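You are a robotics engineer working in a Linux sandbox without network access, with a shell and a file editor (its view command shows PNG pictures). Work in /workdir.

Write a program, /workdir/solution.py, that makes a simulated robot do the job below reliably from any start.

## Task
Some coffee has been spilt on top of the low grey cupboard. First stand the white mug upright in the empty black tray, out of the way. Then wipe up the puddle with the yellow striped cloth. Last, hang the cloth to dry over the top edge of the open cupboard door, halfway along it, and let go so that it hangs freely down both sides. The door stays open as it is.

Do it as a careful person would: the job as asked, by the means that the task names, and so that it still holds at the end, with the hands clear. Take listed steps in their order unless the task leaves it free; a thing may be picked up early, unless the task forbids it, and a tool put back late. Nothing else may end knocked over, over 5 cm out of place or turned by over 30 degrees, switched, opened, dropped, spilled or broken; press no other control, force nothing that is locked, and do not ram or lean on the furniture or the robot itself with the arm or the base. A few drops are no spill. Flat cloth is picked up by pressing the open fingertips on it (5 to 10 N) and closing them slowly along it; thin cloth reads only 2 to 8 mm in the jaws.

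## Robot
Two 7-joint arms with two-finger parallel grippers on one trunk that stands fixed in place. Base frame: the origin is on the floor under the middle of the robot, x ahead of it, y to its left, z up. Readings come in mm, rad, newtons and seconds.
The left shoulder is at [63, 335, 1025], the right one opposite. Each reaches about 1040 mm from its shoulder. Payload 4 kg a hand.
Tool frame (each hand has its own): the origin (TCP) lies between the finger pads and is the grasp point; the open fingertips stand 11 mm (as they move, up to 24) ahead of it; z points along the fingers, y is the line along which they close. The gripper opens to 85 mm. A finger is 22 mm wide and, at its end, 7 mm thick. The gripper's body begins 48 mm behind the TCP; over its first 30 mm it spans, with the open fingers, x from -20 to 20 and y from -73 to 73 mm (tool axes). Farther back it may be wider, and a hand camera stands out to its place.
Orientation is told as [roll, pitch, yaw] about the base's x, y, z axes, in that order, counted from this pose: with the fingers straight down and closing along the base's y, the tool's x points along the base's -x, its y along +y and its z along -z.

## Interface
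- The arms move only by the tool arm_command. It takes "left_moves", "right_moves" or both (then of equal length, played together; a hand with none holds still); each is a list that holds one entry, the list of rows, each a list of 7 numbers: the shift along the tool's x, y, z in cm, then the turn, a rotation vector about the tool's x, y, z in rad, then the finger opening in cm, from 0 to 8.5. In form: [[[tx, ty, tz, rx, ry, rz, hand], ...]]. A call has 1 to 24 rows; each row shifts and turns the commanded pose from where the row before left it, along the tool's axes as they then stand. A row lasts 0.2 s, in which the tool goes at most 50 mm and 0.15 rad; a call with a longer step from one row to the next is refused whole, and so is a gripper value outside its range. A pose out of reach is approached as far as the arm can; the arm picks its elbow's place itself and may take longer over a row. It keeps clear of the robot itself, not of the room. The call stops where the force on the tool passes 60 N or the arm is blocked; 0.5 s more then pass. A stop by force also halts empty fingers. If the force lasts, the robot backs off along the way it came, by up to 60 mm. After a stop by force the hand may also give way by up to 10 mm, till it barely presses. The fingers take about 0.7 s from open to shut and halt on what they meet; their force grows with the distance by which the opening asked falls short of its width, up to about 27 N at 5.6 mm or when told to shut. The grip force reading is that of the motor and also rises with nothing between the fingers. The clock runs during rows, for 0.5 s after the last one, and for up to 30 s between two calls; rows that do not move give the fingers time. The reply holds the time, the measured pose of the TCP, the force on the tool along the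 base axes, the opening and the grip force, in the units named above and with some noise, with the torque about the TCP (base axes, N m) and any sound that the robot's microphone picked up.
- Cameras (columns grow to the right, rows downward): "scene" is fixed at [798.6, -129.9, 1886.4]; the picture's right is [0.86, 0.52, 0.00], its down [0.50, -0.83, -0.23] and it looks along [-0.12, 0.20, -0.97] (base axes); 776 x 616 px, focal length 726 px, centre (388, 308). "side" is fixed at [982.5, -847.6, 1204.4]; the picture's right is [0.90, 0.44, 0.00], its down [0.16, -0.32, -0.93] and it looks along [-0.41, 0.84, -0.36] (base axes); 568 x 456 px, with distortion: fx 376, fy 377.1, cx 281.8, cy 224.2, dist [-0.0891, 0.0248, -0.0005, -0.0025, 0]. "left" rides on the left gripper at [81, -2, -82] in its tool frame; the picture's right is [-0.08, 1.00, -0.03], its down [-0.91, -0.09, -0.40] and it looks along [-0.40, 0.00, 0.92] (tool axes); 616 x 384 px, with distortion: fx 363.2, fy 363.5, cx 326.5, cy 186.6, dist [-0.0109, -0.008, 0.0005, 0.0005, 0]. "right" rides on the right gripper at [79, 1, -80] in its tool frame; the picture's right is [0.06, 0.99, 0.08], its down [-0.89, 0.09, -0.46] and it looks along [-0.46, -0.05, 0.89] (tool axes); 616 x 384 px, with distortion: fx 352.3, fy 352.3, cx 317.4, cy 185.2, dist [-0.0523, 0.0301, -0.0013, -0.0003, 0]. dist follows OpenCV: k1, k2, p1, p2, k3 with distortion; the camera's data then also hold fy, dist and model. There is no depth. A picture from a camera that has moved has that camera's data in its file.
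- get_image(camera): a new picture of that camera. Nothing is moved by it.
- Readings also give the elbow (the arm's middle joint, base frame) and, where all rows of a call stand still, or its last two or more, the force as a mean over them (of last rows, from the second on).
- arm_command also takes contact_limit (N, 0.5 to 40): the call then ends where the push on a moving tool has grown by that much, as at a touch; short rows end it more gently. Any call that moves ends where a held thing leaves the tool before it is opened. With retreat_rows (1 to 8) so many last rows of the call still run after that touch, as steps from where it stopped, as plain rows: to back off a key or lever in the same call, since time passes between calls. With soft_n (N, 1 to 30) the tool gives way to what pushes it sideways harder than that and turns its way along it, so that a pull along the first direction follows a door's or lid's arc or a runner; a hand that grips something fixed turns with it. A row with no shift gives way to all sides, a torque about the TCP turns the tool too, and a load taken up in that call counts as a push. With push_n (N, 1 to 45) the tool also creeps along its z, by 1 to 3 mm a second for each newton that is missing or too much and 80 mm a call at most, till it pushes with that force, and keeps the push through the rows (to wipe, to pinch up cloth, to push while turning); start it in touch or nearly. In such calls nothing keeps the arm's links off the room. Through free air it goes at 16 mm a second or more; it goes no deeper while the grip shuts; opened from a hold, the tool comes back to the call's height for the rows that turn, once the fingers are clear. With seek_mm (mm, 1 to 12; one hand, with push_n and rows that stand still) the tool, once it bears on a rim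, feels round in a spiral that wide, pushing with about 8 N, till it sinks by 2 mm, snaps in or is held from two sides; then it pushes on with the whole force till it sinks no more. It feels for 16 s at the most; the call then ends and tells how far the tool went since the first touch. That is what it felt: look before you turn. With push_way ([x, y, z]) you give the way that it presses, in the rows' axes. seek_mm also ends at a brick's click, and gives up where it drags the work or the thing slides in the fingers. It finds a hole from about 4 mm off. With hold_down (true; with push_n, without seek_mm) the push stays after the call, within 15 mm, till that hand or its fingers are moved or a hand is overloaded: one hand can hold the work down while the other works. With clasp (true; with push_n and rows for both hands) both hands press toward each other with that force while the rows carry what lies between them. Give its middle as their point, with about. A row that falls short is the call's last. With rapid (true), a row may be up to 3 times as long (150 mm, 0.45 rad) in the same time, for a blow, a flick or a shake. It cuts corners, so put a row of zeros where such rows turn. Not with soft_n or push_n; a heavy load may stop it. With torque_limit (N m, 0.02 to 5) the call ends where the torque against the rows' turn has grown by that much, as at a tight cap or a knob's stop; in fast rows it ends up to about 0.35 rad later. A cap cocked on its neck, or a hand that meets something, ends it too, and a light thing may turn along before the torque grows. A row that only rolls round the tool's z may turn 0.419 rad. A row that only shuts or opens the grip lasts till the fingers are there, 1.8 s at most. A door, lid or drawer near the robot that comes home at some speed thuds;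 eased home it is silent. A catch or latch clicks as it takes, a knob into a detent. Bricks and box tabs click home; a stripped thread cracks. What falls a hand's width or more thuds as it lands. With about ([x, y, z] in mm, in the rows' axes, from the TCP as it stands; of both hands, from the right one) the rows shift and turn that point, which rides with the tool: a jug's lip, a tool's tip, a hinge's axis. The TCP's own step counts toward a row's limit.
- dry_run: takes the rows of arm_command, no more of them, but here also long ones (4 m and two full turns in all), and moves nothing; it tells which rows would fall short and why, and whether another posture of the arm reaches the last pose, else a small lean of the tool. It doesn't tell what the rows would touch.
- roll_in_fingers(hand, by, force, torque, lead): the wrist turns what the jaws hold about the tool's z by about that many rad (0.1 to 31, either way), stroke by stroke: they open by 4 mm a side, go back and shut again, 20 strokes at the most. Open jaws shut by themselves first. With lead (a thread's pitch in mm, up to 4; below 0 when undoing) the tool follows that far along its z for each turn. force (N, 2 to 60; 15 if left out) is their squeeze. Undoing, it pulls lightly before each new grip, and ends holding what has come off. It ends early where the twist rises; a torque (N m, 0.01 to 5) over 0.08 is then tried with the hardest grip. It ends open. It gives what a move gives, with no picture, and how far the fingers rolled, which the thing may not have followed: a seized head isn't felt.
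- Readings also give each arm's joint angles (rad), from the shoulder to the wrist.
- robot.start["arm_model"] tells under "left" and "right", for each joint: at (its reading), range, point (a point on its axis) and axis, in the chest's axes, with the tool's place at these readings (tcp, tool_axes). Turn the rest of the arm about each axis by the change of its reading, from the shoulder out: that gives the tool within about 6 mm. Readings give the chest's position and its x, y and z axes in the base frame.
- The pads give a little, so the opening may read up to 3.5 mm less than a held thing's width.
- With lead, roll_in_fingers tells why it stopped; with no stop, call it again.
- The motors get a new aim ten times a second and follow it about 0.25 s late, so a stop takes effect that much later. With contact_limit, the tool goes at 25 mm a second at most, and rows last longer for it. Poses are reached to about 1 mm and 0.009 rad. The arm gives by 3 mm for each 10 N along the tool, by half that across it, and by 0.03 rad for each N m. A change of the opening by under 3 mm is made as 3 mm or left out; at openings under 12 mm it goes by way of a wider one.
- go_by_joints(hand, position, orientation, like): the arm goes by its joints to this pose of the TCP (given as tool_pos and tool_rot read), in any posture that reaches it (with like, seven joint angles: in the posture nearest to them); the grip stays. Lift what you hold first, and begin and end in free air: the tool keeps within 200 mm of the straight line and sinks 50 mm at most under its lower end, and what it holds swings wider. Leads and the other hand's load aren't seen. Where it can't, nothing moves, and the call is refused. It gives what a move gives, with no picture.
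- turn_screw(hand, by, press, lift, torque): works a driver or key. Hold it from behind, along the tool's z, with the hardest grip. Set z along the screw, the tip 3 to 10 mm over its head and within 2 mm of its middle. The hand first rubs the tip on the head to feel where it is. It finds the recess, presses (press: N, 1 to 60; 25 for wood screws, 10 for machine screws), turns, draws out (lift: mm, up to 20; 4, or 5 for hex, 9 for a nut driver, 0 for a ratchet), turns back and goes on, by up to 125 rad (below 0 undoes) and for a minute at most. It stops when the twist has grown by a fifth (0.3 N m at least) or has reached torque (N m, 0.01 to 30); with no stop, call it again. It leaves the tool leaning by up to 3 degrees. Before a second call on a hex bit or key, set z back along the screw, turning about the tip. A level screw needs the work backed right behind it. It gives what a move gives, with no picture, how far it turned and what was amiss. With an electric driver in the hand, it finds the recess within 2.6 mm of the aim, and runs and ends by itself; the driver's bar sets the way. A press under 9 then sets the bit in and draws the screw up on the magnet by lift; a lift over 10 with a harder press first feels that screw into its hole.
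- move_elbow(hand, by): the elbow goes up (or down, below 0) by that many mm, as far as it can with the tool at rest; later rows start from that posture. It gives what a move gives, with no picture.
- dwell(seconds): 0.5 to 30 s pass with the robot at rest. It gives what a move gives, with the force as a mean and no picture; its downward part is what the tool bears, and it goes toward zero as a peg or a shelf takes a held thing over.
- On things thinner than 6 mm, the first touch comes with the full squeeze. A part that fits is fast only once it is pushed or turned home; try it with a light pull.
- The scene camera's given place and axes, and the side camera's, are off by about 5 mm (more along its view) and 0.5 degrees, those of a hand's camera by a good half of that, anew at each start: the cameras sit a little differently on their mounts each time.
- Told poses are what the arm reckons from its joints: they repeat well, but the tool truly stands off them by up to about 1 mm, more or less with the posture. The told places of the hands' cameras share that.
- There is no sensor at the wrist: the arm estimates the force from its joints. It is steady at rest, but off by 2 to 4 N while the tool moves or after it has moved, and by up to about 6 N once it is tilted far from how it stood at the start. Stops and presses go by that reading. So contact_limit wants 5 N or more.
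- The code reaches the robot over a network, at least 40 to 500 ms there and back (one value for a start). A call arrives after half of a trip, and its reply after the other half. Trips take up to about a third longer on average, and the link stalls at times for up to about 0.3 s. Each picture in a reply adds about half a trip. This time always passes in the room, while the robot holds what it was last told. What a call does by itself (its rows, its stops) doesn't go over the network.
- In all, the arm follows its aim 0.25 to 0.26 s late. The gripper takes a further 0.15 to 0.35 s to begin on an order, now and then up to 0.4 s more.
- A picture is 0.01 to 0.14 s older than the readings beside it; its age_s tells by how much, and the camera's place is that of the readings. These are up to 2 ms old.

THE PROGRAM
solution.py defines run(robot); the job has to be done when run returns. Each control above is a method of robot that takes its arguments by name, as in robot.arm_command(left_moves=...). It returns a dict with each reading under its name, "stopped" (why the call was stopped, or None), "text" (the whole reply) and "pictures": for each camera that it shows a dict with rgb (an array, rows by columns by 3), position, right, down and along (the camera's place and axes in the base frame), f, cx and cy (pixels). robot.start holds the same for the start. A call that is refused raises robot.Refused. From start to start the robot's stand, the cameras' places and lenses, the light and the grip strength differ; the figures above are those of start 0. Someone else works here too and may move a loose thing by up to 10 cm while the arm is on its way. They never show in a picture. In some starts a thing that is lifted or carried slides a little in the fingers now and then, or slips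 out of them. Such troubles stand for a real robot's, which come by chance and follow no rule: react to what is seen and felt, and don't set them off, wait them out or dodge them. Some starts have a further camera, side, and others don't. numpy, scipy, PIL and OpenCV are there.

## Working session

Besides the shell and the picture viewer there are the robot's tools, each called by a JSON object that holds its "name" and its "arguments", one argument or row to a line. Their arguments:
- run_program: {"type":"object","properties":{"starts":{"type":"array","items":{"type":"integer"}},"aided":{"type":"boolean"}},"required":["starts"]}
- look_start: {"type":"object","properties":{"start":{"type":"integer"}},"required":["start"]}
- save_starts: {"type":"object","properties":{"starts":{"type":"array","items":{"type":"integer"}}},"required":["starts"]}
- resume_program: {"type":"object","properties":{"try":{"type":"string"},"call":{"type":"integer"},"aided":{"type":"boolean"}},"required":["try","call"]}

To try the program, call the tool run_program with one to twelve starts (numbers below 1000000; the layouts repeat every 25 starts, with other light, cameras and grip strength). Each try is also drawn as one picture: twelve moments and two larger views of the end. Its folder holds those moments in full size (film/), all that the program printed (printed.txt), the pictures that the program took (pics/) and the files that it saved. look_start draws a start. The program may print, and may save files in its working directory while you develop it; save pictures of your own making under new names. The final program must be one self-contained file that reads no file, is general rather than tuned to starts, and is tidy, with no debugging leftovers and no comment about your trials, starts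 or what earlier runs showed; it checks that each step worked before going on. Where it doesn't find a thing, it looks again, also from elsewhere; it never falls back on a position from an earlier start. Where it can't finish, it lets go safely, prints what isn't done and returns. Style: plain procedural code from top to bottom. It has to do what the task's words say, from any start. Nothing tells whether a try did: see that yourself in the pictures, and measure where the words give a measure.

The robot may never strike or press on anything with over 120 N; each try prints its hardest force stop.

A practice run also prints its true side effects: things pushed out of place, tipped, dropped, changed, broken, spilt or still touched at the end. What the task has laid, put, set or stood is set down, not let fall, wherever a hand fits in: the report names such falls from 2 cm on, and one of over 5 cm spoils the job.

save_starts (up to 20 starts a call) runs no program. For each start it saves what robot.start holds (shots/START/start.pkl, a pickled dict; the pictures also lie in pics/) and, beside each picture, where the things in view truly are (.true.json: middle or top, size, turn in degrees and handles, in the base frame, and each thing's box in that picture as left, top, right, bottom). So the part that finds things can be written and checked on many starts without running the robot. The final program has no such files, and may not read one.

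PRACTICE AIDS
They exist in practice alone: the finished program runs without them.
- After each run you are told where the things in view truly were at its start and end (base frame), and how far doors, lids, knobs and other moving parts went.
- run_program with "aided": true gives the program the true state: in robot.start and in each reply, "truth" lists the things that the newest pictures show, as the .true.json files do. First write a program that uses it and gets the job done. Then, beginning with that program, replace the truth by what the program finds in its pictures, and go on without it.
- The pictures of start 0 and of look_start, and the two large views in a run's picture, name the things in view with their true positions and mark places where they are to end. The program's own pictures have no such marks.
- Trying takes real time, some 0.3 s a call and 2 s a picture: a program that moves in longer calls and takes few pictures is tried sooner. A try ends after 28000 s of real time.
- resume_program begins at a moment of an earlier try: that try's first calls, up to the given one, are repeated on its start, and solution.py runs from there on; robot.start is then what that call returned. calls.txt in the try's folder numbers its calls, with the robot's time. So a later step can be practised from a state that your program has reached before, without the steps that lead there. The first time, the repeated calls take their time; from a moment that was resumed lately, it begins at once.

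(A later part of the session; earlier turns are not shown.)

View /workdir/tmp/m1.png

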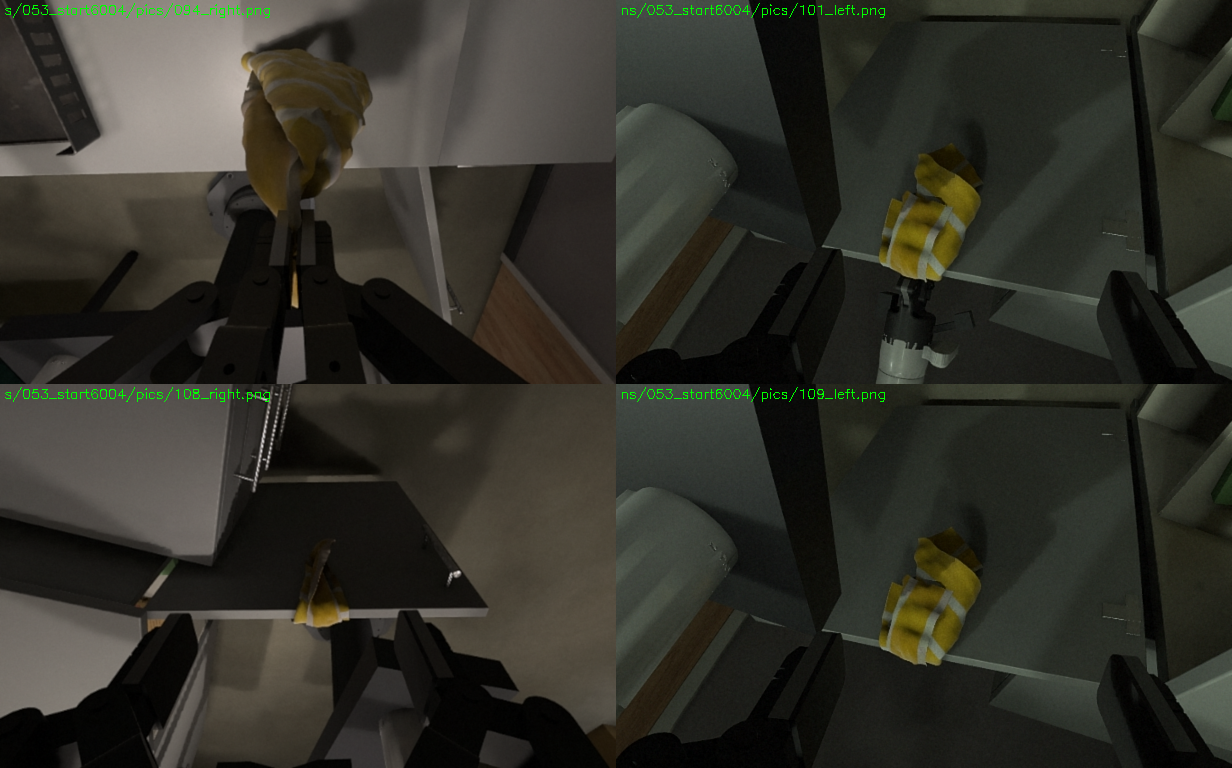

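View /workdir/tmp/m2.png

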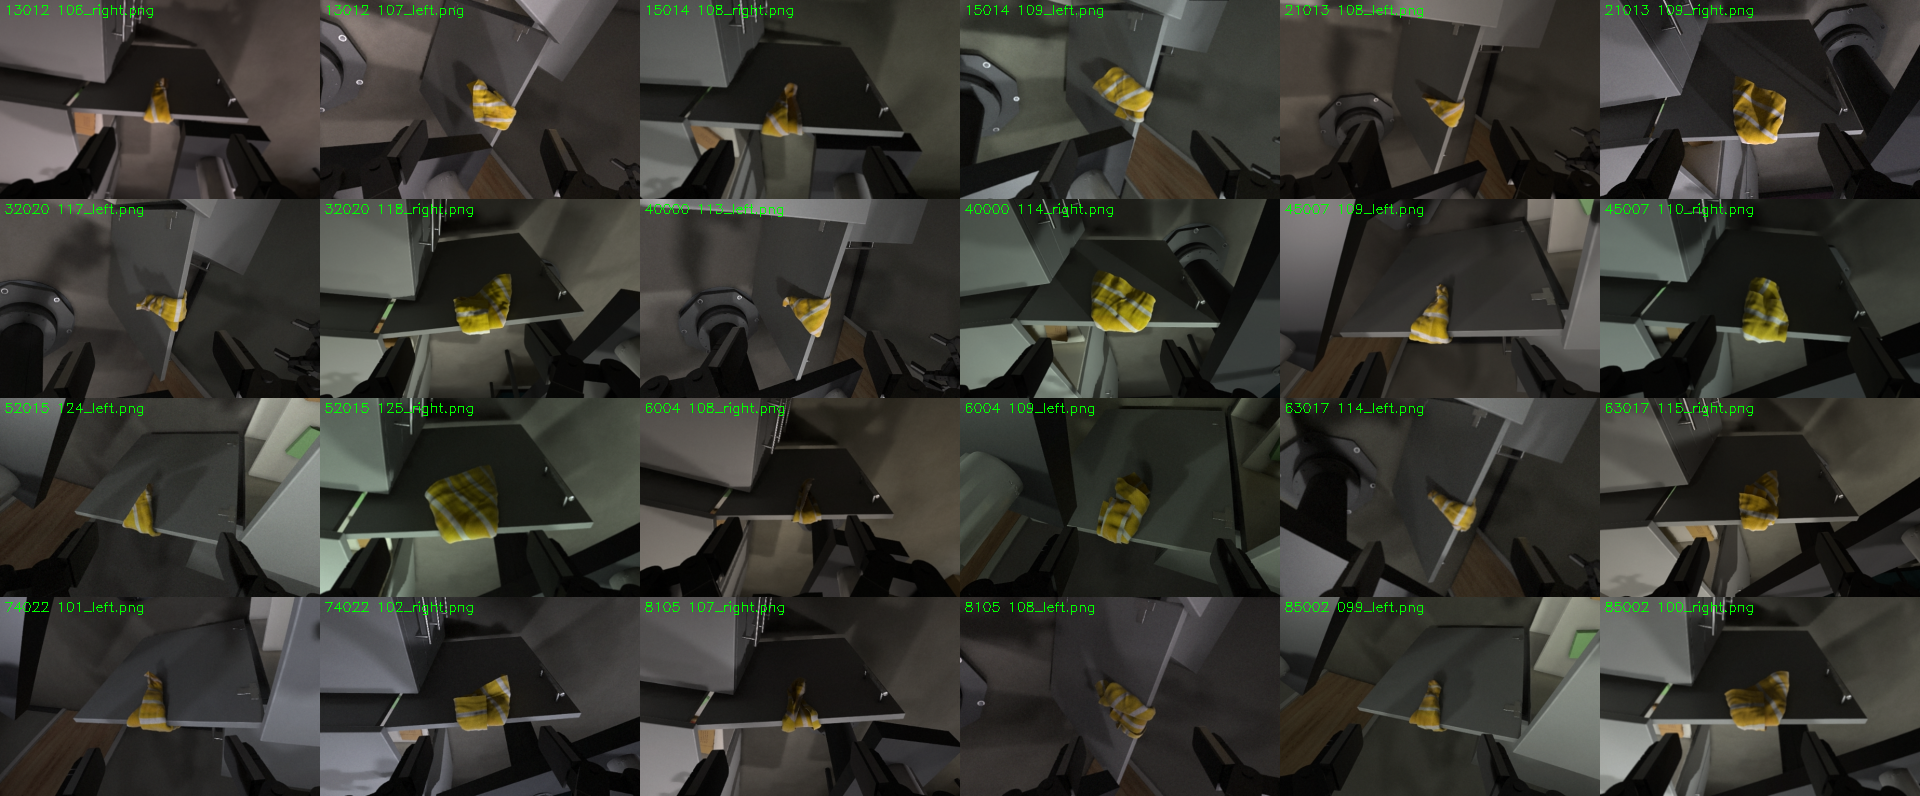

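View /workdir/tmp/m3.png

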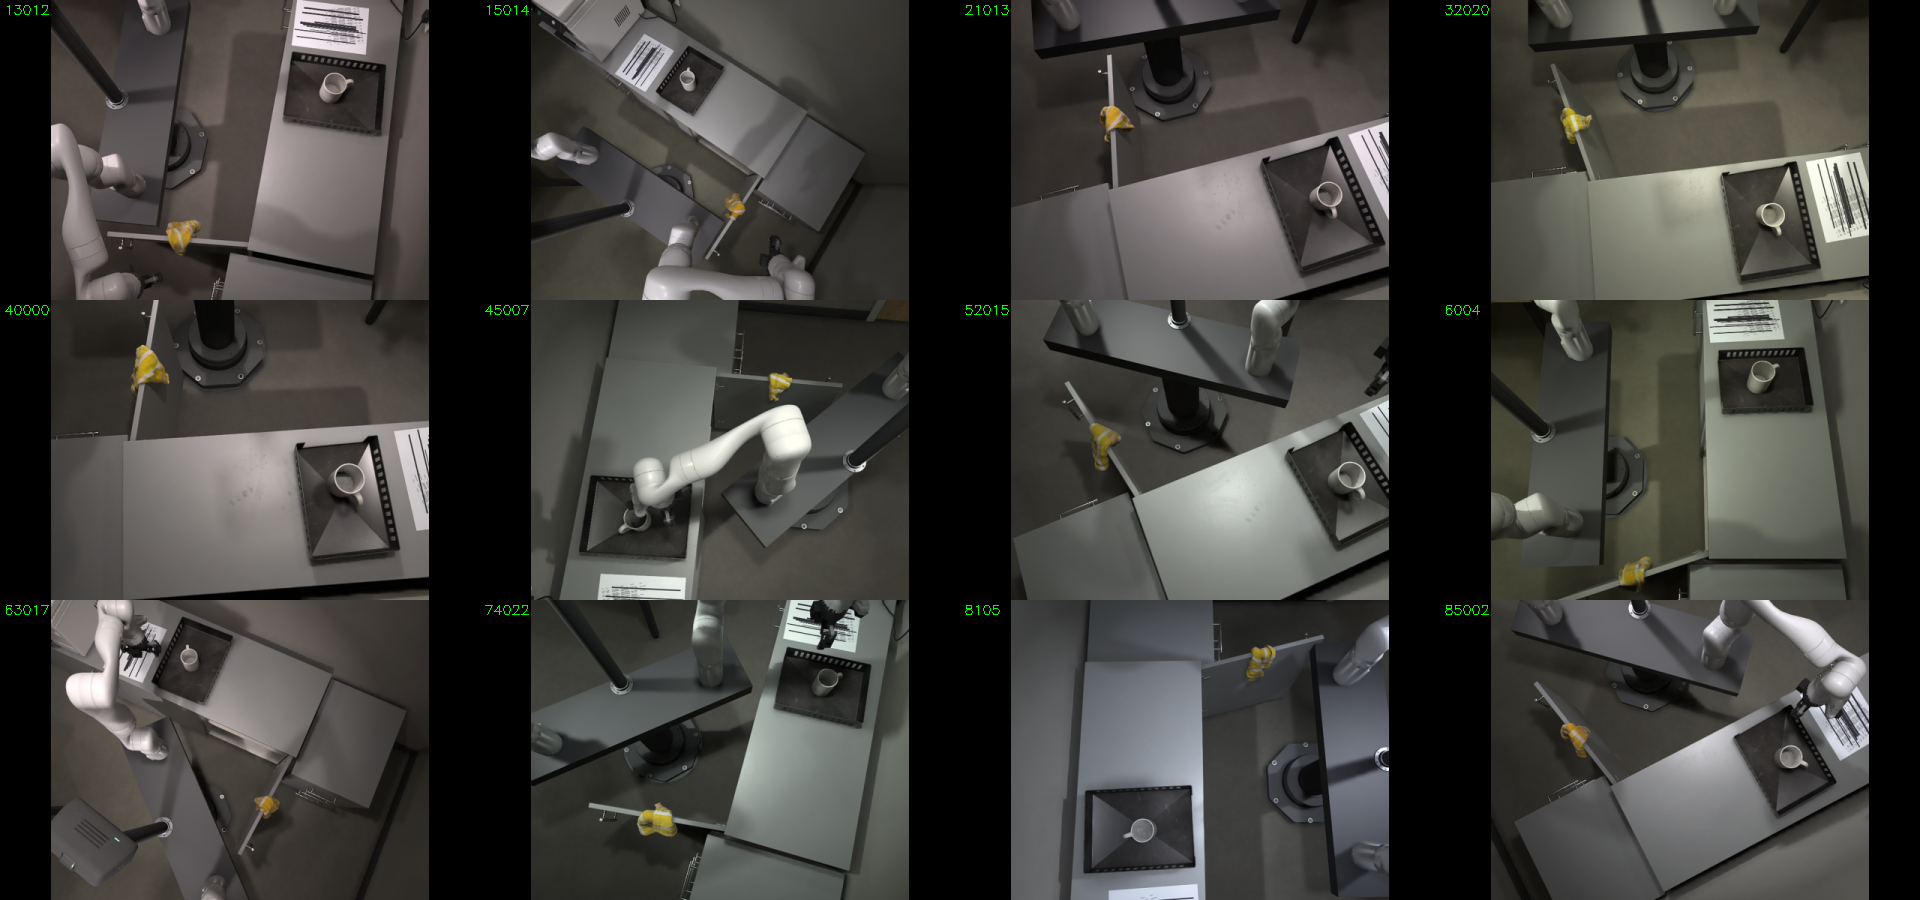

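```bash
cd /workdir && cat > tmp/chk.py <<'EOF'
import sys; sys.path.insert(0,'/workdir')
exec(open('/workdir/dev.py').read())
import pickle,re
def hp2(pic, door, out):
    return hanging_part(dict(pic, yellow=pic['yellow'] | pic['brown']), door, out)
k=pickle.load(open('/workdir/runs/049_start5004/state.pkl','rb')); door=k['door']; own=left_of(-door['along'])*-1
for n,o in (('108_right',own),('109_left',-own)):
    p=loadp('/workdir/runs/053_start6004/pics/%s.png'%n); print('6004',n,hanging_part(p,door,o),hp2(p,door,o))
rows=[]
for f in sorted(glob.glob('/workdir/runs/04[0-8]*/state.pkl')):
    k=pickle.load(open(f,'rb')); d=f[:-9]
    if 'parts' not in open(d+'log.txt').read(): continue
    door,hand=k['door'],k['hand']; own=left_of(-door['along'])*SIDE[hand]
    for g,o in zip(sorted(glob.glob(d+'pics/*.png'))[-2:],(own,-own)):
        p=loadp(g); a,b=hanging_part(p,door,o),hp2(p,door,o)
        if a and b: rows.append((*a,*b,o is own))
        if a and b and (abs(a[0]-b[0])>25 or abs(a[1]-b[1])>8): print(g[14:],np.round(a),np.round(b))
rows=np.array(rows)
for w in (1,0):
    r=rows[rows[:,4]==w]; print(w,len(r),np.percentile(r[:,0],[0,10,50,100]),np.percentile(r[:,2],[0,10,50,100]),np.abs(r[:,1]-r[:,3]).max())
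ims=[];ls=[]
for s,(x,y) in {'21013':(430,420),'40000':(420,390),'52015':(480,410)}.items():
    fs=sorted(glob.glob(f'/workdir/runs/053_start{s}/film/*.png'))
    for f in (fs[0],fs[5],fs[-1]):
        ims.append(cv2.imread(f)[y-100:y+100,x-130:x+130]); ls.append(s+' '+f.split('/')[-1])
mont(ims,'/workdir/tmp/m1.png',3,520,ls)
EOF
python3 tmp/chk.py
```

```text
6004 108_right (39.0, -11.11864406779661) (39.0, -9.877551020408163)
6004 109_left (189.0, -11.89891891891892) (189.0, -11.89891891891892)
048_start130/pics/107_right.png [153. -15.] [198. -14.]
048_start163/pics/117_left.png [120. -10.] [258.  -6.]
1 36 [  0.  105.  163.5 219. ] [  0.  109.5 166.5 258. ] 3.7555501091914705
0 36 [  0.  123.  196.5 228. ] [  0.  123.  196.5 228. ] 0.11185324975848587
```

View /workdir/tmp/m1.png

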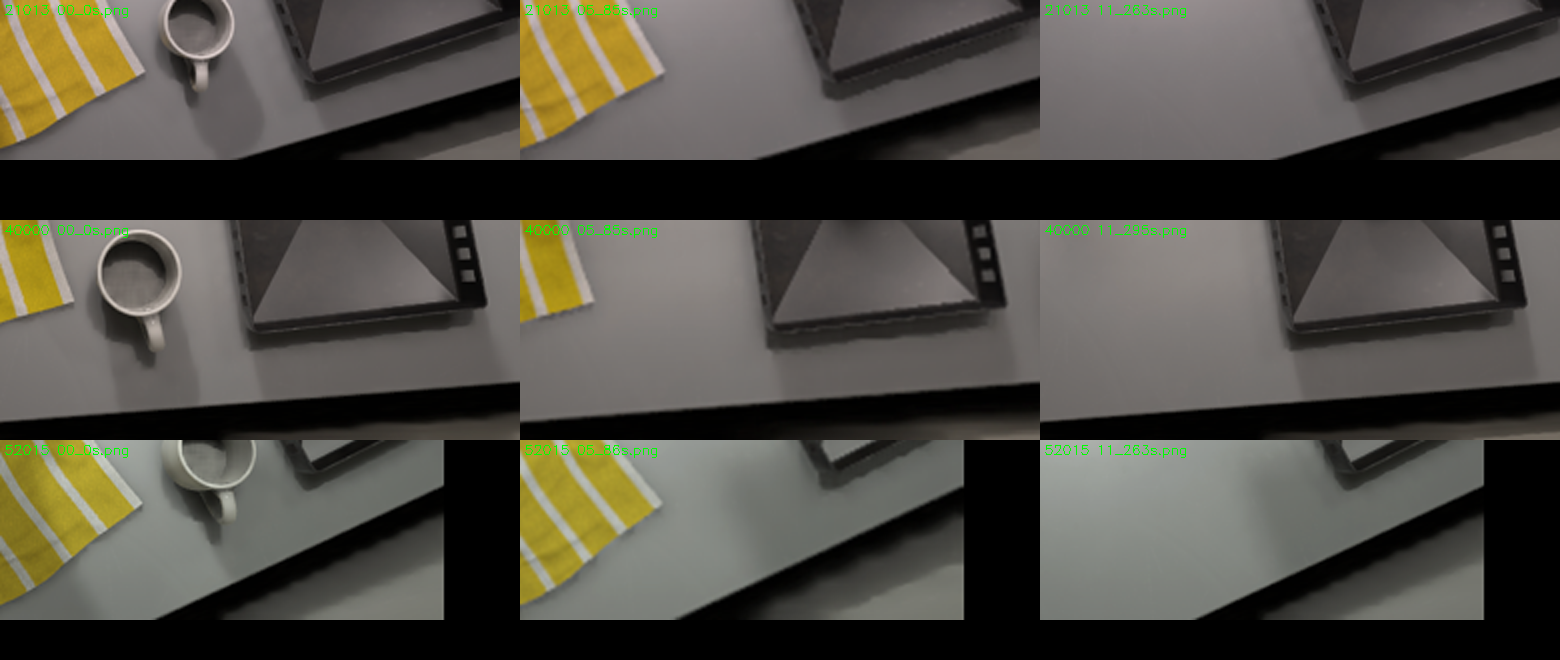

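```bash
cd /workdir && cat > tmp/chk2.py <<'EOF'
import sys; sys.path.insert(0,'/workdir')
exec(open('/workdir/dev.py').read())
import pickle
k=pickle.load(open('/workdir/runs/049_start5004/state.pkl','rb')); door=k['door']; own=left_of(-door['along'])*-1
p=loadp('/workdir/runs/053_start6004/pics/108_right.png')
for y in range(160,245,10): print(y,[(p['rgb'][y,x].tolist(),round(float(p['tint'][y,x]),2),int(p['yellow'][y,x]),int(p['brown'][y,x])) for x in (280,318,328)])
ims=[];ls=[]
for s,(x,y) in {'21013':(262,200),'40000':(250,180),'52015':(285,195)}.items():
    fs=sorted(glob.glob(f'/workdir/runs/053_start{s}/film/*.png'))
    for f in (fs[0],fs[5],fs[-1]):
        im=cv2.imread(f); q=im.shape[1]/480; X,Y=int(x*q),int(y*q)
        ims.append(im[Y-65:Y+65,X-90:X+90]); ls.append(s+' '+f.split('/')[-1])
lengths, drops = np.arange(-220, 221, 3.0), np.arange(0, 300, 3.0)
points = door["middle"] + 32 * own + lengths[:, None] * door["along"] - drops[:, None, None] * UP
ims.append(np.clip(sample(p,'rgb',points)[0][...,::-1]*3,0,255).astype(np.uint8)); ls.append('rgb')
for l in ('yellow','tint'):
    ims.append(cv2.cvtColor(np.clip(sample(p,l,points)[0]*255,0,255).astype(np.uint8),cv2.COLOR_GRAY2BGR)); ls.append(l)
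mont(ims,'/workdir/tmp/m1.png',3,440,ls)
EOF
python3 tmp/chk2.py
```

```text
160 [([18, 16, 14], -0.03, 0, 0), ([28, 22, 11], 0.44, 0, 0), ([28, 22, 17], 0.2, 0, 0)]
170 [([20, 19, 16], -0.06, 0, 0), ([27, 20, 10], 0.44, 0, 0), ([40, 34, 28], 0.08, 0, 0)]
180 [([19, 18, 14], -0.01, 0, 0), ([30, 24, 17], 0.24, 0, 0), ([15, 14, 9], 0.19, 0, 0)]
190 [([19, 18, 15], -0.03, 0, 0), ([35, 28, 20], 0.23, 0, 0), ([13, 10, 6], 0.31, 0, 0)]
200 [([23, 21, 18], -0.03, 0, 0), ([18, 11, 4], 0.49, 0, 0), ([19, 14, 8], 0.39, 0, 0)]
210 [([23, 21, 18], -0.01, 0, 0), ([22, 14, 3], 0.71, 1, 1), ([26, 17, 3], 0.73, 1, 1)]
220 [([21, 20, 17], -0.06, 0, 0), ([38, 26, 2], 0.83, 1, 0), ([67, 51, 8], 0.79, 1, 0)]
230 [([134, 127, 119], -0.13, 0, 0), ([115, 87, 17], 0.78, 1, 0), ([123, 94, 20], 0.76, 1, 0)]
240 [([110, 100, 84], 0.03, 0, 0), ([152, 123, 56], 0.51, 1, 0), ([161, 135, 80], 0.36, 1, 0)]
```

View /workdir/tmp/m1.png

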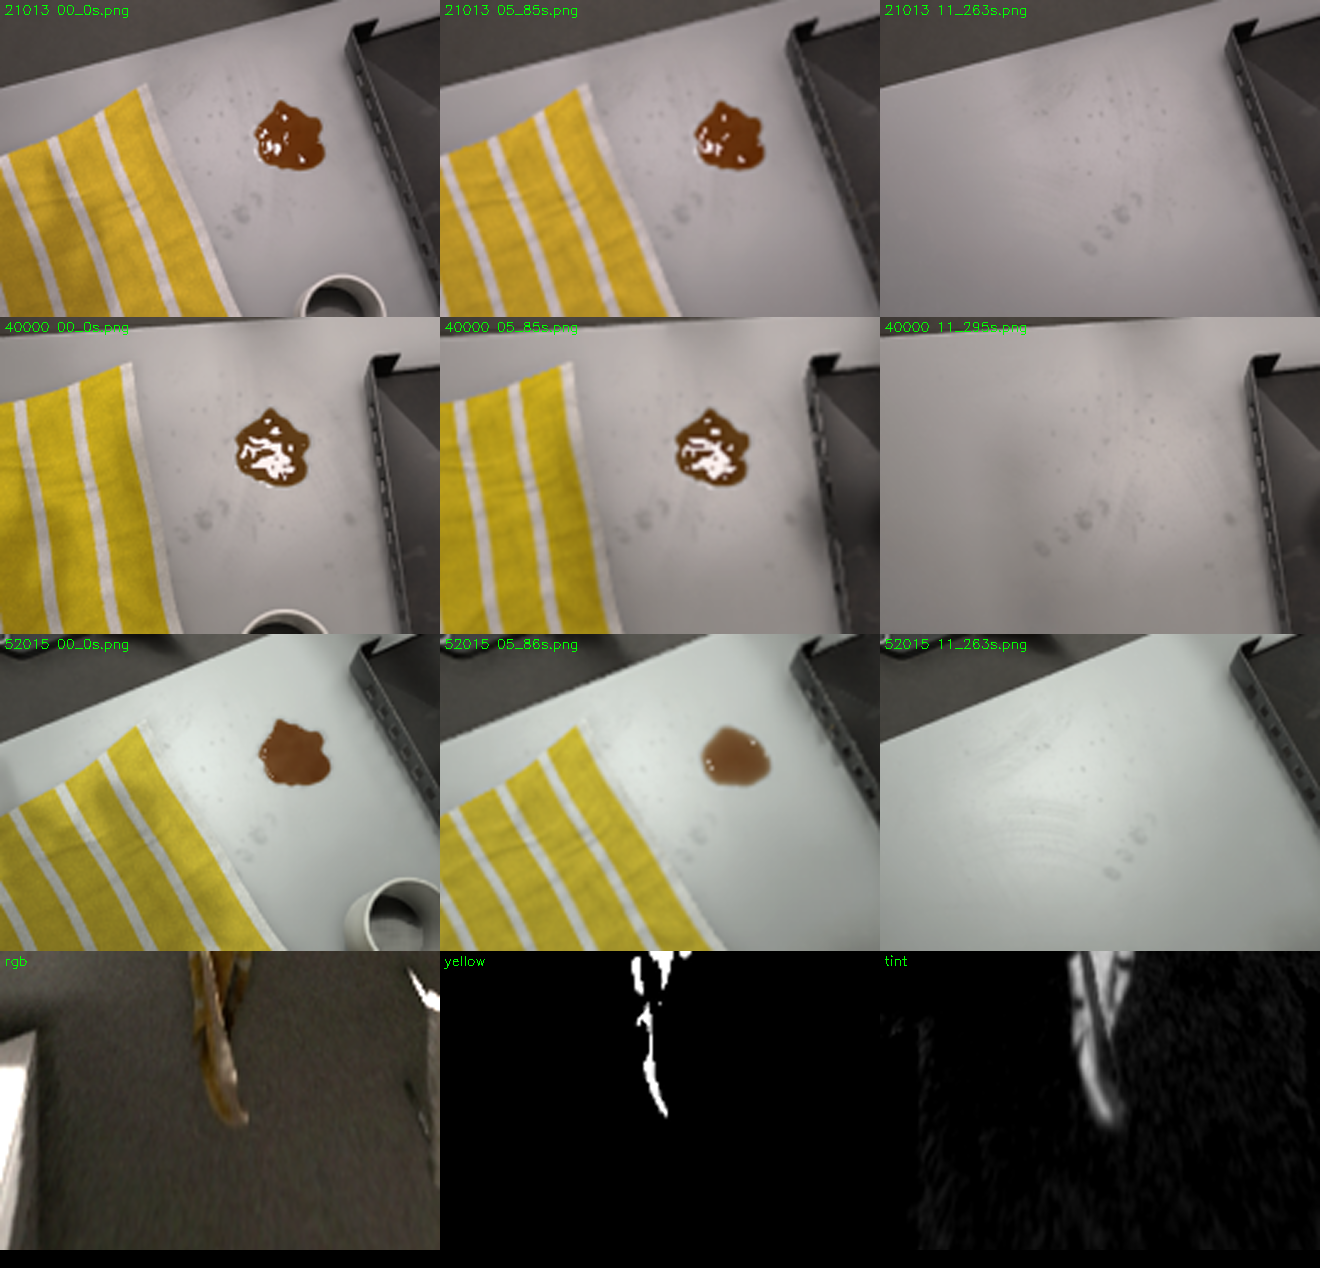

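```bash
cd /workdir && cat > tmp/chk3.py <<'EOF'
import sys; sys.path.insert(0,'/workdir')
exec(open('/workdir/dev.py').read())
import pickle,re,os
def hp2(pic, door, out):
    return hanging_part(dict(pic, yellow=pic['tint'] > 0.3), door, out)
doors={}
for f in sorted(glob.glob('/workdir/runs/0[34]*/state.pkl')):
    k=pickle.load(open(f,'rb'))
    if k.get('door') is not None: doors[int(re.search(r'start(\d+)',f)[1])%25]=k['door']
rows=[];ims=[];ls=[]
for d in sorted(glob.glob('/workdir/runs/037*/')+glob.glob('/workdir/runs/04*/')+glob.glob('/workdir/runs/053*/')):
    door=doors.get(int(re.search(r'start(\d+)',d)[1])%25)
    ps=sorted(glob.glob(d+'pics/*.png'))[-2:]
    hs=[g.split('_')[-1][:-4] for g in ps]
    if door is None or set(hs)!=set(HANDS): continue
    own=left_of(-door['along'])*SIDE[hs[0]]
    for g,o in zip(ps,(own,-own)):
        p=loadp(g); a,b=hanging_part(p,door,o),hp2(p,door,o)
        if a and b: rows.append((*a,*b,o is own))
        if a and b and (abs(a[0]-b[0])>25 or abs(a[1]-b[1])>8):
            print(g[14:],o is own,np.round(a),np.round(b))
            lengths, drops = np.arange(-220, 221, 3.0), np.arange(0, 400, 3.0)
            points = door["middle"] + 32 * o + lengths[:, None] * door["along"] - drops[:, None, None] * UP
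            im=np.clip(sample(p,'rgb',points)[0][...,::-1]*2,0,255).astype(np.uint8); im[int(b[0]/3)]=(0,255,0); im[int(a[0]/3)]=(0,0,255); ims.append(im); ls.append(g[14:30])
rows=np.array(rows)
for w in (1,0):
    r=rows[rows[:,4]==w]; print(w,len(r),np.percentile(r[:,0],[0,10,50,100]),np.percentile(r[:,2],[0,10,50,100]),np.abs(r[:,1]-r[:,3]).max())
mont(ims,'/workdir/tmp/m1.png',6,250,ls)
EOF
python3 tmp/chk3.py
```

```text
037_start4/pics/102_right.png True [159.  -3.] [201.   8.]
045_start23/pics/108_left.png True [159.   1.] [198.  -2.]
046_start137/pics/127_right.png True [ 99. -27.] [195. -10.]
046_start145/pics/109_left.png True [159.  -4.] [195.  -3.]
048_start130/pics/107_right.png True [144. -11.] [201.  -8.]
048_start163/pics/117_left.png True [120. -10.] [258.  -6.]
053_start6004/pics/108_right.png True [ 39. -11.] [168.  -5.]
1 75 [  0. 105. 162. 219.] [  0.  130.2 171.  258. ] 16.210823508153773
0 75 [  0.  146.4 192.  273. ] [  0.  148.2 192.  276. ] 5.217154233218647
```

View /workdir/tmp/m1.png

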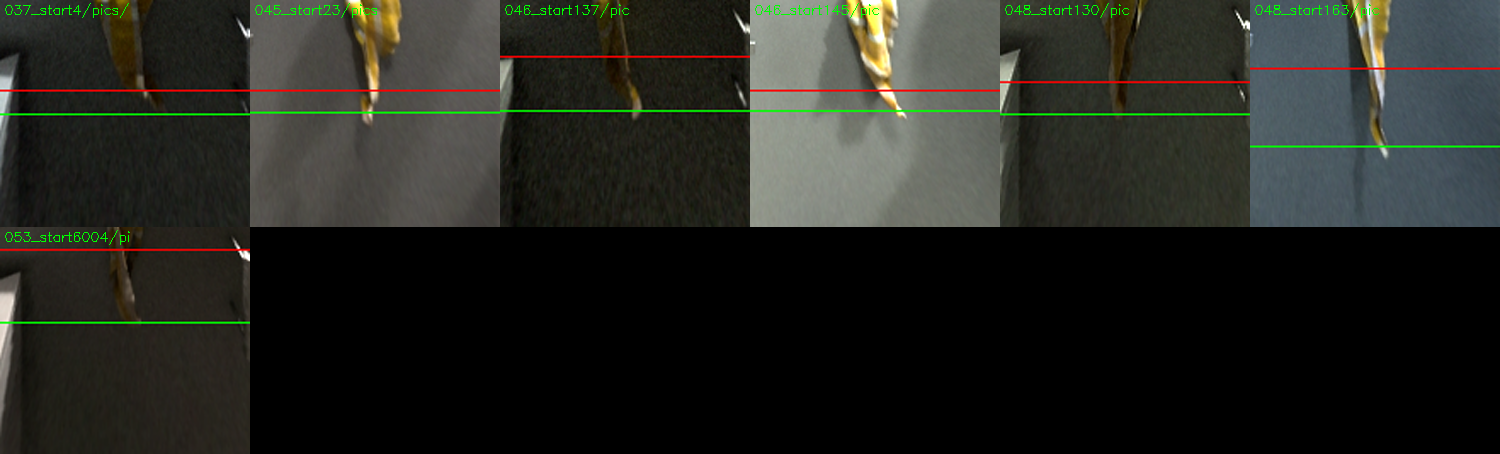

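```bash
cd /workdir && cat > tmp/e.py <<'EOF'
import sys; sys.path.insert(0,'/workdir')
from ed import *
B.rep('''    yellow, seen = sample(pic, "yellow", points)
    if seen[drops < 200]''','''    tint, seen = sample(pic, "tint", points)
    if seen[drops < 200]''')
B.rep('''np.nonzero(largest_blob(ndimage.binary_opening((yellow > 0.5) & seen), 9))''','''np.nonzero(largest_blob(ndimage.binary_opening((tint > 0.3) & seen), 9))''')
EOF
python3 tmp/e.py && python3 final.py && python3 -c "import solution" && cp solution.py tmp/final5.py && md5sum solution.py; diff tmp/final4.py solution.py
```

```text
fec093705ad71d5a5af7881679e38423  solution.py
631c631
<     yellow, seen = sample(pic, "yellow", points)
---
>     tint, seen = sample(pic, "tint", points)
634c634
<     rows, cols = np.nonzero(largest_blob(ndimage.binary_opening((yellow > 0.5) & seen), 9))
---
>     rows, cols = np.nonzero(largest_blob(ndimage.binary_opening((tint > 0.3) & seen), 9))
```

{"name": "run_program", "arguments": {
  "starts": [200004,210012,220001,230003,240006,250008,260009,270010,280011,290016,300018,310023]
}}

```text
start 200004: the program ran to its end; ended at 284 s after 86 calls; force stops 0; side effects: none; picture: runs/054_start200004/film.png
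truly, at the start (base frame, mm): mug middle [850.0, -59.0, 775.0], turned 8.0 degrees; tray top [748.0, 170.0, 729.0], turned -90.0 degrees; dish cloth middle [736.0, -291.0, 725.0], its own corners [[559.0, -157.0, 726.0], [601.0, -457.0, 726.0], [903.0, -420.0, 726.0], [861.0, -121.0, 726.0]], 100% lying open; letter tray middle [748.0, 170.0, 755.0], turned -90.0 degrees
truly, at the end (base frame, mm): mug middle [760.0, 191.0, 778.0], turned 28.0 degrees; tray top [748.0, 170.0, 729.0], turned -90.0 degrees; dish cloth middle [269.0, -500.0, 648.0], its own corners [[258.0, -540.0, 527.0], [248.0, -502.0, 618.0], [287.0, -467.0, 523.0], [250.0, -500.0, 617.0]], 11% lying open
truly, parts that move: right low cupboard door turns from 0 (shut) to 108 (open) degrees: 107.2 at the start, 107.2 to 107.2 on the way, 107.2 at the end; top drawer unit drawer slides from 0 (shut) to 455 (open) mm: 0 at the start, 0 to 0 on the way, 0 at the end
All three steps are done.

start 210012: the program ran to its end; ended at 244 s after 77 calls; force stops 0; side effects: none; picture: runs/054_start210012/film.png
truly, at the start (base frame, mm): mug middle [852.0, -125.0, 783.0], turned 0.0 degrees; tray top [767.0, 92.0, 737.0], turned -93.0 degrees; dish cloth middle [725.0, -367.0, 733.0], its own corners [[557.0, -221.0, 733.0], [579.0, -523.0, 734.0], [882.0, -507.0, 733.0], [860.0, -205.0, 733.0]], 100% lying open; letter tray middle [767.0, 92.0, 766.0], turned -93.0 degrees
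truly, at the end (base frame, mm): mug middle [799.0, 105.0, 787.0], turned 3.0 degrees; dish cloth middle [252.0, -495.0, 653.0], its own corners [[212.0, -520.0, 523.0], [215.0, -492.0, 626.0], [197.0, -445.0, 537.0], [238.0, -489.0, 627.0]], 11% lying open
truly, parts that move: right low cupboard door turns from 0 (shut) to 108 (open) degrees: 96.6 at the start, 96.6 to 96.6 on the way, 96.6 at the end; top drawer unit drawer slides from 0 (shut) to 455 (open) mm: 0 at the start, 0 to 0 on the way, 0 at the end
All three steps are done.

start 220001: the program ran to its end; ended at 242 s after 86 calls; force stops 0; side effects: none; picture: runs/054_start220001/film.png
truly, at the start (base frame, mm): mug middle [499.0, 639.0, 775.0], turned 64.0 degrees; tray top [273.0, 704.0, 729.0], turned -39.0 degrees; dish cloth middle [623.0, 404.0, 725.0], its own corners [[407.0, 352.0, 726.0], [666.0, 195.0, 726.0], [828.0, 452.0, 726.0], [569.0, 609.0, 726.0]], 100% lying open; letter tray middle [273.0, 704.0, 756.0], turned -39.0 degrees
truly, at the end (base frame, mm): mug middle [260.0, 721.0, 778.0], turned 98.0 degrees; tray top [273.0, 704.0, 729.0], turned -39.0 degrees; dish cloth middle [432.0, -56.0, 646.0], its own corners [[408.0, -50.0, 523.0], [444.0, -50.0, 618.0], [485.0, -27.0, 519.0], [473.0, -13.0, 626.0]], 12% lying open; letter tray middle [273.0, 704.0, 756.0], turned -39.0 degrees; smeared printout middle [16.0, 865.0, 725.0], its own corners [[-158.0, 812.0, 725.0], [8.0, 684.0, 725.0], [190.0, 919.0, 725.0], [23.0, 1047.0, 725.0]], 100% lying open
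truly, parts that move: right low cupboard door turns from 0 (shut) to 108 (open) degrees: 90 at the start, 90 to 90 on the way, 90 at the end
All three steps are done.

start 230003: the program ran to its end; ended at 256 s after 86 calls; force stops 0; side effects: none; picture: runs/054_start230003/film.png
truly, at the start (base frame, mm): mug middle [647.0, 546.0, 781.0], turned 33.0 degrees; tray top [420.0, 657.0, 734.0], turned -49.0 degrees; dish cloth middle [710.0, 299.0, 731.0], its own corners [[488.0, 287.0, 731.0], [715.0, 86.0, 731.0], [921.0, 309.0, 731.0], [694.0, 510.0, 731.0]], 100% lying open; letter tray middle [420.0, 657.0, 762.0], turned -49.0 degrees
truly, at the end (base frame, mm): mug middle [430.0, 677.0, 785.0], turned 56.0 degrees; tray top [420.0, 657.0, 734.0], turned -49.0 degrees; dish cloth middle [459.0, -137.0, 652.0], its own corners [[411.0, -154.0, 529.0], [469.0, -170.0, 648.0], [432.0, -200.0, 541.0], [455.0, -165.0, 627.0]], 10% lying open; letter tray middle [420.0, 657.0, 762.0], turned -49.0 degrees; smeared printout middle [196.0, 862.0, 730.0], its own corners [[16.0, 841.0, 731.0], [156.0, 685.0, 731.0], [377.0, 884.0, 730.0], [237.0, 1040.0, 730.0]], 100% lying open; copier power button middle [-95.0, 968.0, 1023.0], slid to -0.0 (shut 0.0, open 2.0)
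truly, parts that move: copier power button slides from 0 (shut) to 2 (open) mm: -0 at the start, -0 to -0 on the way, -0 at the end; right low cupboard door turns from 0 (shut) to 108 (open) degrees: 95.8 at the start, 95.8 to 95.8 on the way, 95.8 at the end
All three steps are done.

start 240006: the program ran to its end; ended at 267 s after 90 calls; force stops 0; side effects: none; picture: runs/054_start240006/film.png
truly, at the start (base frame, mm): mug middle [576.0, 558.0, 790.0], turned 43.0 degrees; tray top [346.0, 647.0, 742.0], turned -43.0 degrees; dish cloth middle [671.0, 320.0, 739.0], its own corners [[451.0, 285.0, 739.0], [697.0, 108.0, 739.0], [879.0, 352.0, 739.0], [634.0, 528.0, 739.0]], 100% lying open; letter tray middle [346.0, 647.0, 771.0], turned -43.0 degrees
truly, at the end (base frame, mm): mug middle [354.0, 670.0, 794.0], turned 61.0 degrees; tray top [346.0, 647.0, 742.0], turned -43.0 degrees; dish cloth middle [432.0, -93.0, 662.0], its own corners [[398.0, -91.0, 518.0], [420.0, -112.0, 653.0], [411.0, -140.0, 552.0], [422.0, -111.0, 639.0]], 14% lying open; letter tray middle [346.0, 647.0, 771.0], turned -43.0 degrees; smeared printout middle [103.0, 829.0, 739.0], its own corners [[-75.0, 790.0, 739.0], [80.0, 648.0, 739.0], [280.0, 868.0, 738.0], [125.0, 1009.0, 739.0]], 100% lying open; copier plug middle [332.0, 1056.0, 908.0], turned -45.0 degrees
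truly, parts that move: right low cupboard door turns from 0 (shut) to 108 (open) degrees: 84.1 at the start, 84.1 to 84.1 on the way, 84.1 at the end
All three steps are done.

start 250008: the program ran to its end; ended at 266 s after 86 calls; force stops 0; side effects: none; picture: runs/054_start250008/film.png
truly, at the start (base frame, mm): mug middle [570.0, 587.0, 767.0], turned 27.0 degrees; tray top [348.0, 670.0, 724.0], turned -46.0 degrees; dish cloth middle [660.0, 331.0, 721.0], its own corners [[439.0, 304.0, 721.0], [678.0, 118.0, 722.0], [870.0, 354.0, 721.0], [631.0, 540.0, 721.0]], 100% lying open; letter tray middle [348.0, 670.0, 751.0], turned -46.0 degrees; smeared printout middle [112.0, 861.0, 721.0], its own corners [[-67.0, 829.0, 721.0], [83.0, 682.0, 721.0], [291.0, 893.0, 721.0], [141.0, 1041.0, 721.0]], 100% lying open; copier plug middle [351.0, 1079.0, 890.0], turned -48.0 degrees
truly, at the end (base frame, mm): mug middle [357.0, 682.0, 771.0], turned 51.0 degrees; dish cloth middle [419.0, -83.0, 641.0], its own corners [[381.0, -84.0, 521.0], [432.0, -84.0, 620.0], [414.0, -156.0, 509.0], [436.0, -79.0, 614.0]], 16% lying open; letter tray middle [348.0, 671.0, 751.0], turned -46.0 degrees; smeared printout middle [112.0, 861.0, 721.0], its own corners [[-67.0, 829.0, 721.0], [83.0, 682.0, 721.0], [291.0, 893.0, 721.0], [141.0, 1041.0, 721.0]], 100% lying open
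truly, parts that move: right low cupboard door turns from 0 (shut) to 108 (open) degrees: 87.1 at the start, 87.1 to 87.1 on the way, 87.1 at the end
All three steps are done.

start 260009: the program ran to its end; ended at 250 s after 86 calls; force stops 0; side effects: none; picture: runs/054_start260009/film.png
truly, at the start (base frame, mm): mug middle [552.0, 603.0, 786.0], turned 37.0 degrees; tray top [312.0, 678.0, 739.0], turned -39.0 degrees; dish cloth middle [663.0, 379.0, 735.0], its own corners [[447.0, 326.0, 736.0], [707.0, 170.0, 736.0], [869.0, 427.0, 736.0], [609.0, 583.0, 736.0]], 100% lying open; letter tray middle [312.0, 678.0, 766.0], turned -39.0 degrees
truly, at the end (base frame, mm): mug middle [312.0, 698.0, 790.0], turned 61.0 degrees; tray top [312.0, 678.0, 739.0], turned -39.0 degrees; dish cloth middle [457.0, -70.0, 659.0], its own corners [[396.0, -82.0, 546.0], [477.0, -110.0, 656.0], [428.0, -148.0, 541.0], [455.0, -89.0, 652.0]], 13% lying open; letter tray middle [312.0, 678.0, 766.0], turned -39.0 degrees; smeared printout middle [55.0, 839.0, 735.0], its own corners [[-119.0, 785.0, 735.0], [48.0, 657.0, 735.0], [229.0, 892.0, 735.0], [62.0, 1020.0, 735.0]], 100% lying open
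truly, parts that move: right low cupboard door turns from 0 (shut) to 108 (open) degrees: 85.7 at the start, 85.7 to 85.7 on the way, 85.7 at the end
All three steps are done.

start 270010: the program ran to its end; ended at 230 s after 86 calls; force stops 0; side effects: none; picture: runs/054_start270010/film.png
truly, at the start (base frame, mm): mug middle [554.0, 613.0, 775.0], turned 34.0 degrees; tray top [307.0, 680.0, 734.0], turned -38.0 degrees; dish cloth middle [662.0, 385.0, 730.0], its own corners [[447.0, 330.0, 730.0], [708.0, 177.0, 731.0], [867.0, 436.0, 730.0], [605.0, 589.0, 730.0]], 100% lying open; letter tray middle [307.0, 680.0, 762.0], turned -38.0 degrees
truly, at the end (base frame, mm): mug middle [303.0, 697.0, 779.0], turned 58.0 degrees; dish cloth middle [448.0, -62.0, 649.0], its own corners [[424.0, -29.0, 522.0], [439.0, -86.0, 623.0], [504.0, -46.0, 511.0], [469.0, -58.0, 623.0]], 13% lying open; letter tray middle [307.0, 680.0, 762.0], turned -38.0 degrees; smeared printout middle [48.0, 838.0, 730.0], its own corners [[-125.0, 782.0, 730.0], [43.0, 656.0, 730.0], [221.0, 893.0, 730.0], [53.0, 1019.0, 730.0]], 100% lying open
truly, parts that move: right low cupboard door turns from 0 (shut) to 108 (open) degrees: 83.5 at the start, 83.5 to 83.5 on the way, 83.5 at the end
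All three steps are done.

start 280011: the program ran to its end; ended at 257 s after 87 calls; force stops 0; side effects: none; picture: runs/054_start280011/film.png
truly, at the start (base frame, mm): mug middle [562.0, 602.0, 769.0], turned 59.0 degrees; tray top [327.0, 689.0, 727.0], turned -42.0 degrees; dish cloth middle [659.0, 369.0, 723.0], its own corners [[441.0, 329.0, 723.0], [691.0, 158.0, 724.0], [867.0, 405.0, 723.0], [618.0, 576.0, 723.0]], 100% lying open; letter tray middle [327.0, 689.0, 757.0], turned -42.0 degrees
truly, at the end (base frame, mm): mug middle [314.0, 714.0, 773.0], turned 90.0 degrees; dish cloth middle [440.0, -84.0, 642.0], its own corners [[387.0, -99.0, 535.0], [464.0, -115.0, 627.0], [399.0, -163.0, 519.0], [449.0, -95.0, 615.0]], 12% lying open; letter tray middle [327.0, 689.0, 757.0], turned -42.0 degrees; smeared printout middle [80.0, 865.0, 723.0], its own corners [[-97.0, 821.0, 723.0], [62.0, 684.0, 723.0], [257.0, 908.0, 723.0], [98.0, 1046.0, 723.0]], 100% lying open
truly, parts that move: right low cupboard door turns from 0 (shut) to 108 (open) degrees: 90 at the start, 90 to 90 on the way, 90 at the end
All three steps are done.

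start 290016: the program ran to its end; ended at 228 s after 87 calls; force stops 0; side effects: none; picture: runs/054_start290016/film.png
truly, at the start (base frame, mm): mug middle [566.0, 616.0, 769.0], turned 58.0 degrees; tray top [339.0, 695.0, 726.0], turned -45.0 degrees; dish cloth middle [653.0, 358.0, 722.0], its own corners [[433.0, 330.0, 723.0], [673.0, 146.0, 723.0], [863.0, 383.0, 723.0], [623.0, 567.0, 723.0]], 100% lying open; letter tray middle [339.0, 695.0, 754.0], turned -45.0 degrees; smeared printout middle [102.0, 885.0, 722.0], its own corners [[-77.0, 851.0, 722.0], [74.0, 705.0, 722.0], [281.0, 918.0, 722.0], [130.0, 1064.0, 722.0]], 100% lying open; copier plug middle [339.0, 1105.0, 892.0], turned -47.0 degrees; copier cord middle [264.0, 1122.0, 753.0]
truly, at the end (base frame, mm): mug middle [332.0, 712.0, 773.0], turned 86.0 degrees; tray top [339.0, 695.0, 726.0], turned -45.0 degrees; dish cloth middle [440.0, -97.0, 645.0], its own corners [[392.0, -110.0, 507.0], [467.0, -121.0, 641.0], [420.0, -180.0, 534.0], [444.0, -126.0, 628.0]], 13% lying open; letter tray middle [339.0, 695.0, 754.0], turned -45.0 degrees; smeared printout middle [102.0, 885.0, 722.0], its own corners [[-77.0, 851.0, 722.0], [74.0, 705.0, 722.0], [281.0, 918.0, 722.0], [130.0, 1064.0, 722.0]], 100% lying open
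truly, parts that move: right low cupboard door turns from 0 (shut) to 108 (open) degrees: 97.7 at the start, 97.7 to 97.7 on the way, 97.7 at the end
All three steps are done.

start 300018: the program ran to its end; ended at 255 s after 85 calls; force stops 0; side effects: none; picture: runs/054_start300018/film.png
truly, at the start (base frame, mm): mug middle [536.0, 648.0, 773.0], turned 67.0 degrees; dish cloth middle [644.0, 418.0, 723.0], its own corners [[427.0, 367.0, 723.0], [685.0, 208.0, 723.0], [850.0, 464.0, 723.0], [592.0, 623.0, 723.0]], 100% lying open; letter tray middle [296.0, 721.0, 755.0], turned -39.0 degrees
truly, at the end (base frame, mm): mug middle [321.0, 731.0, 777.0], turned 100.0 degrees; tray top [297.0, 721.0, 726.0], turned -39.0 degrees; dish cloth middle [480.0, -61.0, 643.0], its own corners [[437.0, -80.0, 528.0], [508.0, -91.0, 644.0], [497.0, -56.0, 506.0], [492.0, -107.0, 609.0]], 8% lying open; letter tray middle [297.0, 721.0, 755.0], turned -39.0 degrees; smeared printout middle [41.0, 885.0, 723.0], its own corners [[-133.0, 833.0, 723.0], [32.0, 703.0, 723.0], [215.0, 937.0, 722.0], [50.0, 1067.0, 723.0]], 100% lying open
truly, parts that move: right low cupboard door turns from 0 (shut) to 108 (open) degrees: 98.3 at the start, 98.3 to 98.3 on the way, 98.3 at the end
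All three steps are done.

start 310023: the program ran to its end; ended at 226 s after 73 calls; force stops 0; side effects: none; picture: runs/054_start310023/film.png
truly, at the start (base frame, mm): mug middle [595.0, 642.0, 787.0], turned 27.0 degrees; tray top [357.0, 714.0, 742.0], turned -43.0 degrees; dish cloth middle [685.0, 390.0, 738.0], its own corners [[466.0, 353.0, 738.0], [714.0, 178.0, 739.0], [894.0, 423.0, 738.0], [646.0, 598.0, 738.0]], 100% lying open; letter tray middle [357.0, 714.0, 772.0], turned -43.0 degrees
truly, at the end (base frame, mm): mug middle [595.0, 642.0, 787.0], turned 27.0 degrees; tray top [357.0, 714.0, 742.0], turned -43.0 degrees; dish cloth middle [492.0, -72.0, 654.0], its own corners [[452.0, -86.0, 537.0], [459.0, -115.0, 632.0], [483.0, -124.0, 520.0], [483.0, -86.0, 621.0]], 11% lying open; letter tray middle [357.0, 714.0, 772.0], turned -43.0 degrees; smeared printout middle [112.0, 893.0, 738.0], its own corners [[-65.0, 852.0, 738.0], [92.0, 712.0, 738.0], [290.0, 934.0, 738.0], [133.0, 1073.0, 738.0]], 100% lying open
truly, parts that move: right low cupboard door turns from 0 (shut) to 108 (open) degrees: 96.6 at the start, 96.6 to 96.6 on the way, 96.6 at the end
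All three steps are done.
```

```bash
cd /workdir; head -30 runs/054_start310023/calls.txt | tr '\n' ';'; ls runs/054_start310023/pics/*.png | xargs -n1 basename | tr '\n' ' '; cat > tmp/chk4.py <<'EOF'
import sys; sys.path.insert(0,'/workdir')
exec(open('/workdir/dev.py').read())
d='/workdir/runs/054_start310023/pics/'
fs=[f for f in sorted(glob.glob(d+'*.png')) if '/000_' not in f]
sc=loadp(fs[0]); pics=[loadp(f) for f in fs[1:3]]
c=find_cloth(sc,np.array([750,0,748.]),900)
z=top_height(*pics,c['middle'])
cloth=max([find_cloth(p,at_height(c['middle'],z)) for p in pics],key=lambda f:len(f['points']))
puddle=find_puddle(pics,cloth); front=find_front(pics,cloth['middle'])
aim=puddle['middle']+70*front['inward']
tray=find_tray(pics,front,aim); mug=find_mug(pics,aim+95*UP,400)
print(z,puddle,front,tray,mug,sep='\n')
polys=[[tray['middle']+(tray['half']*s)@tray['axes'] for s in ((1,1),(1,-1),(-1,-1),(-1,1))],[front['point']+t*left_of(front['inward']) for t in np.arange(-300,600,30)]]
if mug: polys.append([mug[0]+mug[1]*way(a) for a in np.arange(0,6.3,0.2)])
mont([show(p,polys) for p in pics]+fs[3:7],'/workdir/tmp/m1.png',2,700,[f[-14:] for f in fs[1:7]])
EOF
python3 tmp/chk4.py
```

```text
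1 7.7 s go_by_joints;2 15.1 s go_by_joints;3 15.4 s get_image;4 19.3 s go_by_joints;5 19.6 s get_image;6 22.0 s go_by_joints;7 22.2 s get_image;8 24.4 s go_by_joints;9 24.6 s get_image;10 27.1 s go_by_joints;11 27.3 s get_image;12 35.3 s go_by_joints;13 35.5 s get_image;14 41.8 s go_by_joints;15 42.0 s get_image;16 45.1 s go_by_joints;17 45.4 s get_image;18 52.8 s go_by_joints;19 54.2 s arm_command;20 58.1 s go_by_joints;21 58.4 s get_image;22 60.4 s arm_command;23 63.4 s go_by_joints;24 66.0 s arm_command;25 69.3 s arm_command;26 69.6 s get_image;27 80.1 s arm_command;28 86.3 s arm_command;29 87.7 s arm_command;30 90.9 s arm_command;000_left.png 000_right.png 000_scene.png 000_side.png 005_scene.png 007_left.png 010_left.png 012_left.png 015_left.png 018_scene.png 021_right.png 023_right.png 029_left.png 036_left.png 051_left.png 061_left.png 071_left.png 080_left.png 088_right.png 095_left.png 096_right.png Traceback (most recent call last):
  File "/workdir/tmp/chk4.py", line 10, in <module>
    aim=puddle['middle']+70*front['inward']
        ~~~~~~^^^^^^^^^^
TypeError: 'NoneType' object is not subscriptable
```

View /workdir/tmp/m1.png

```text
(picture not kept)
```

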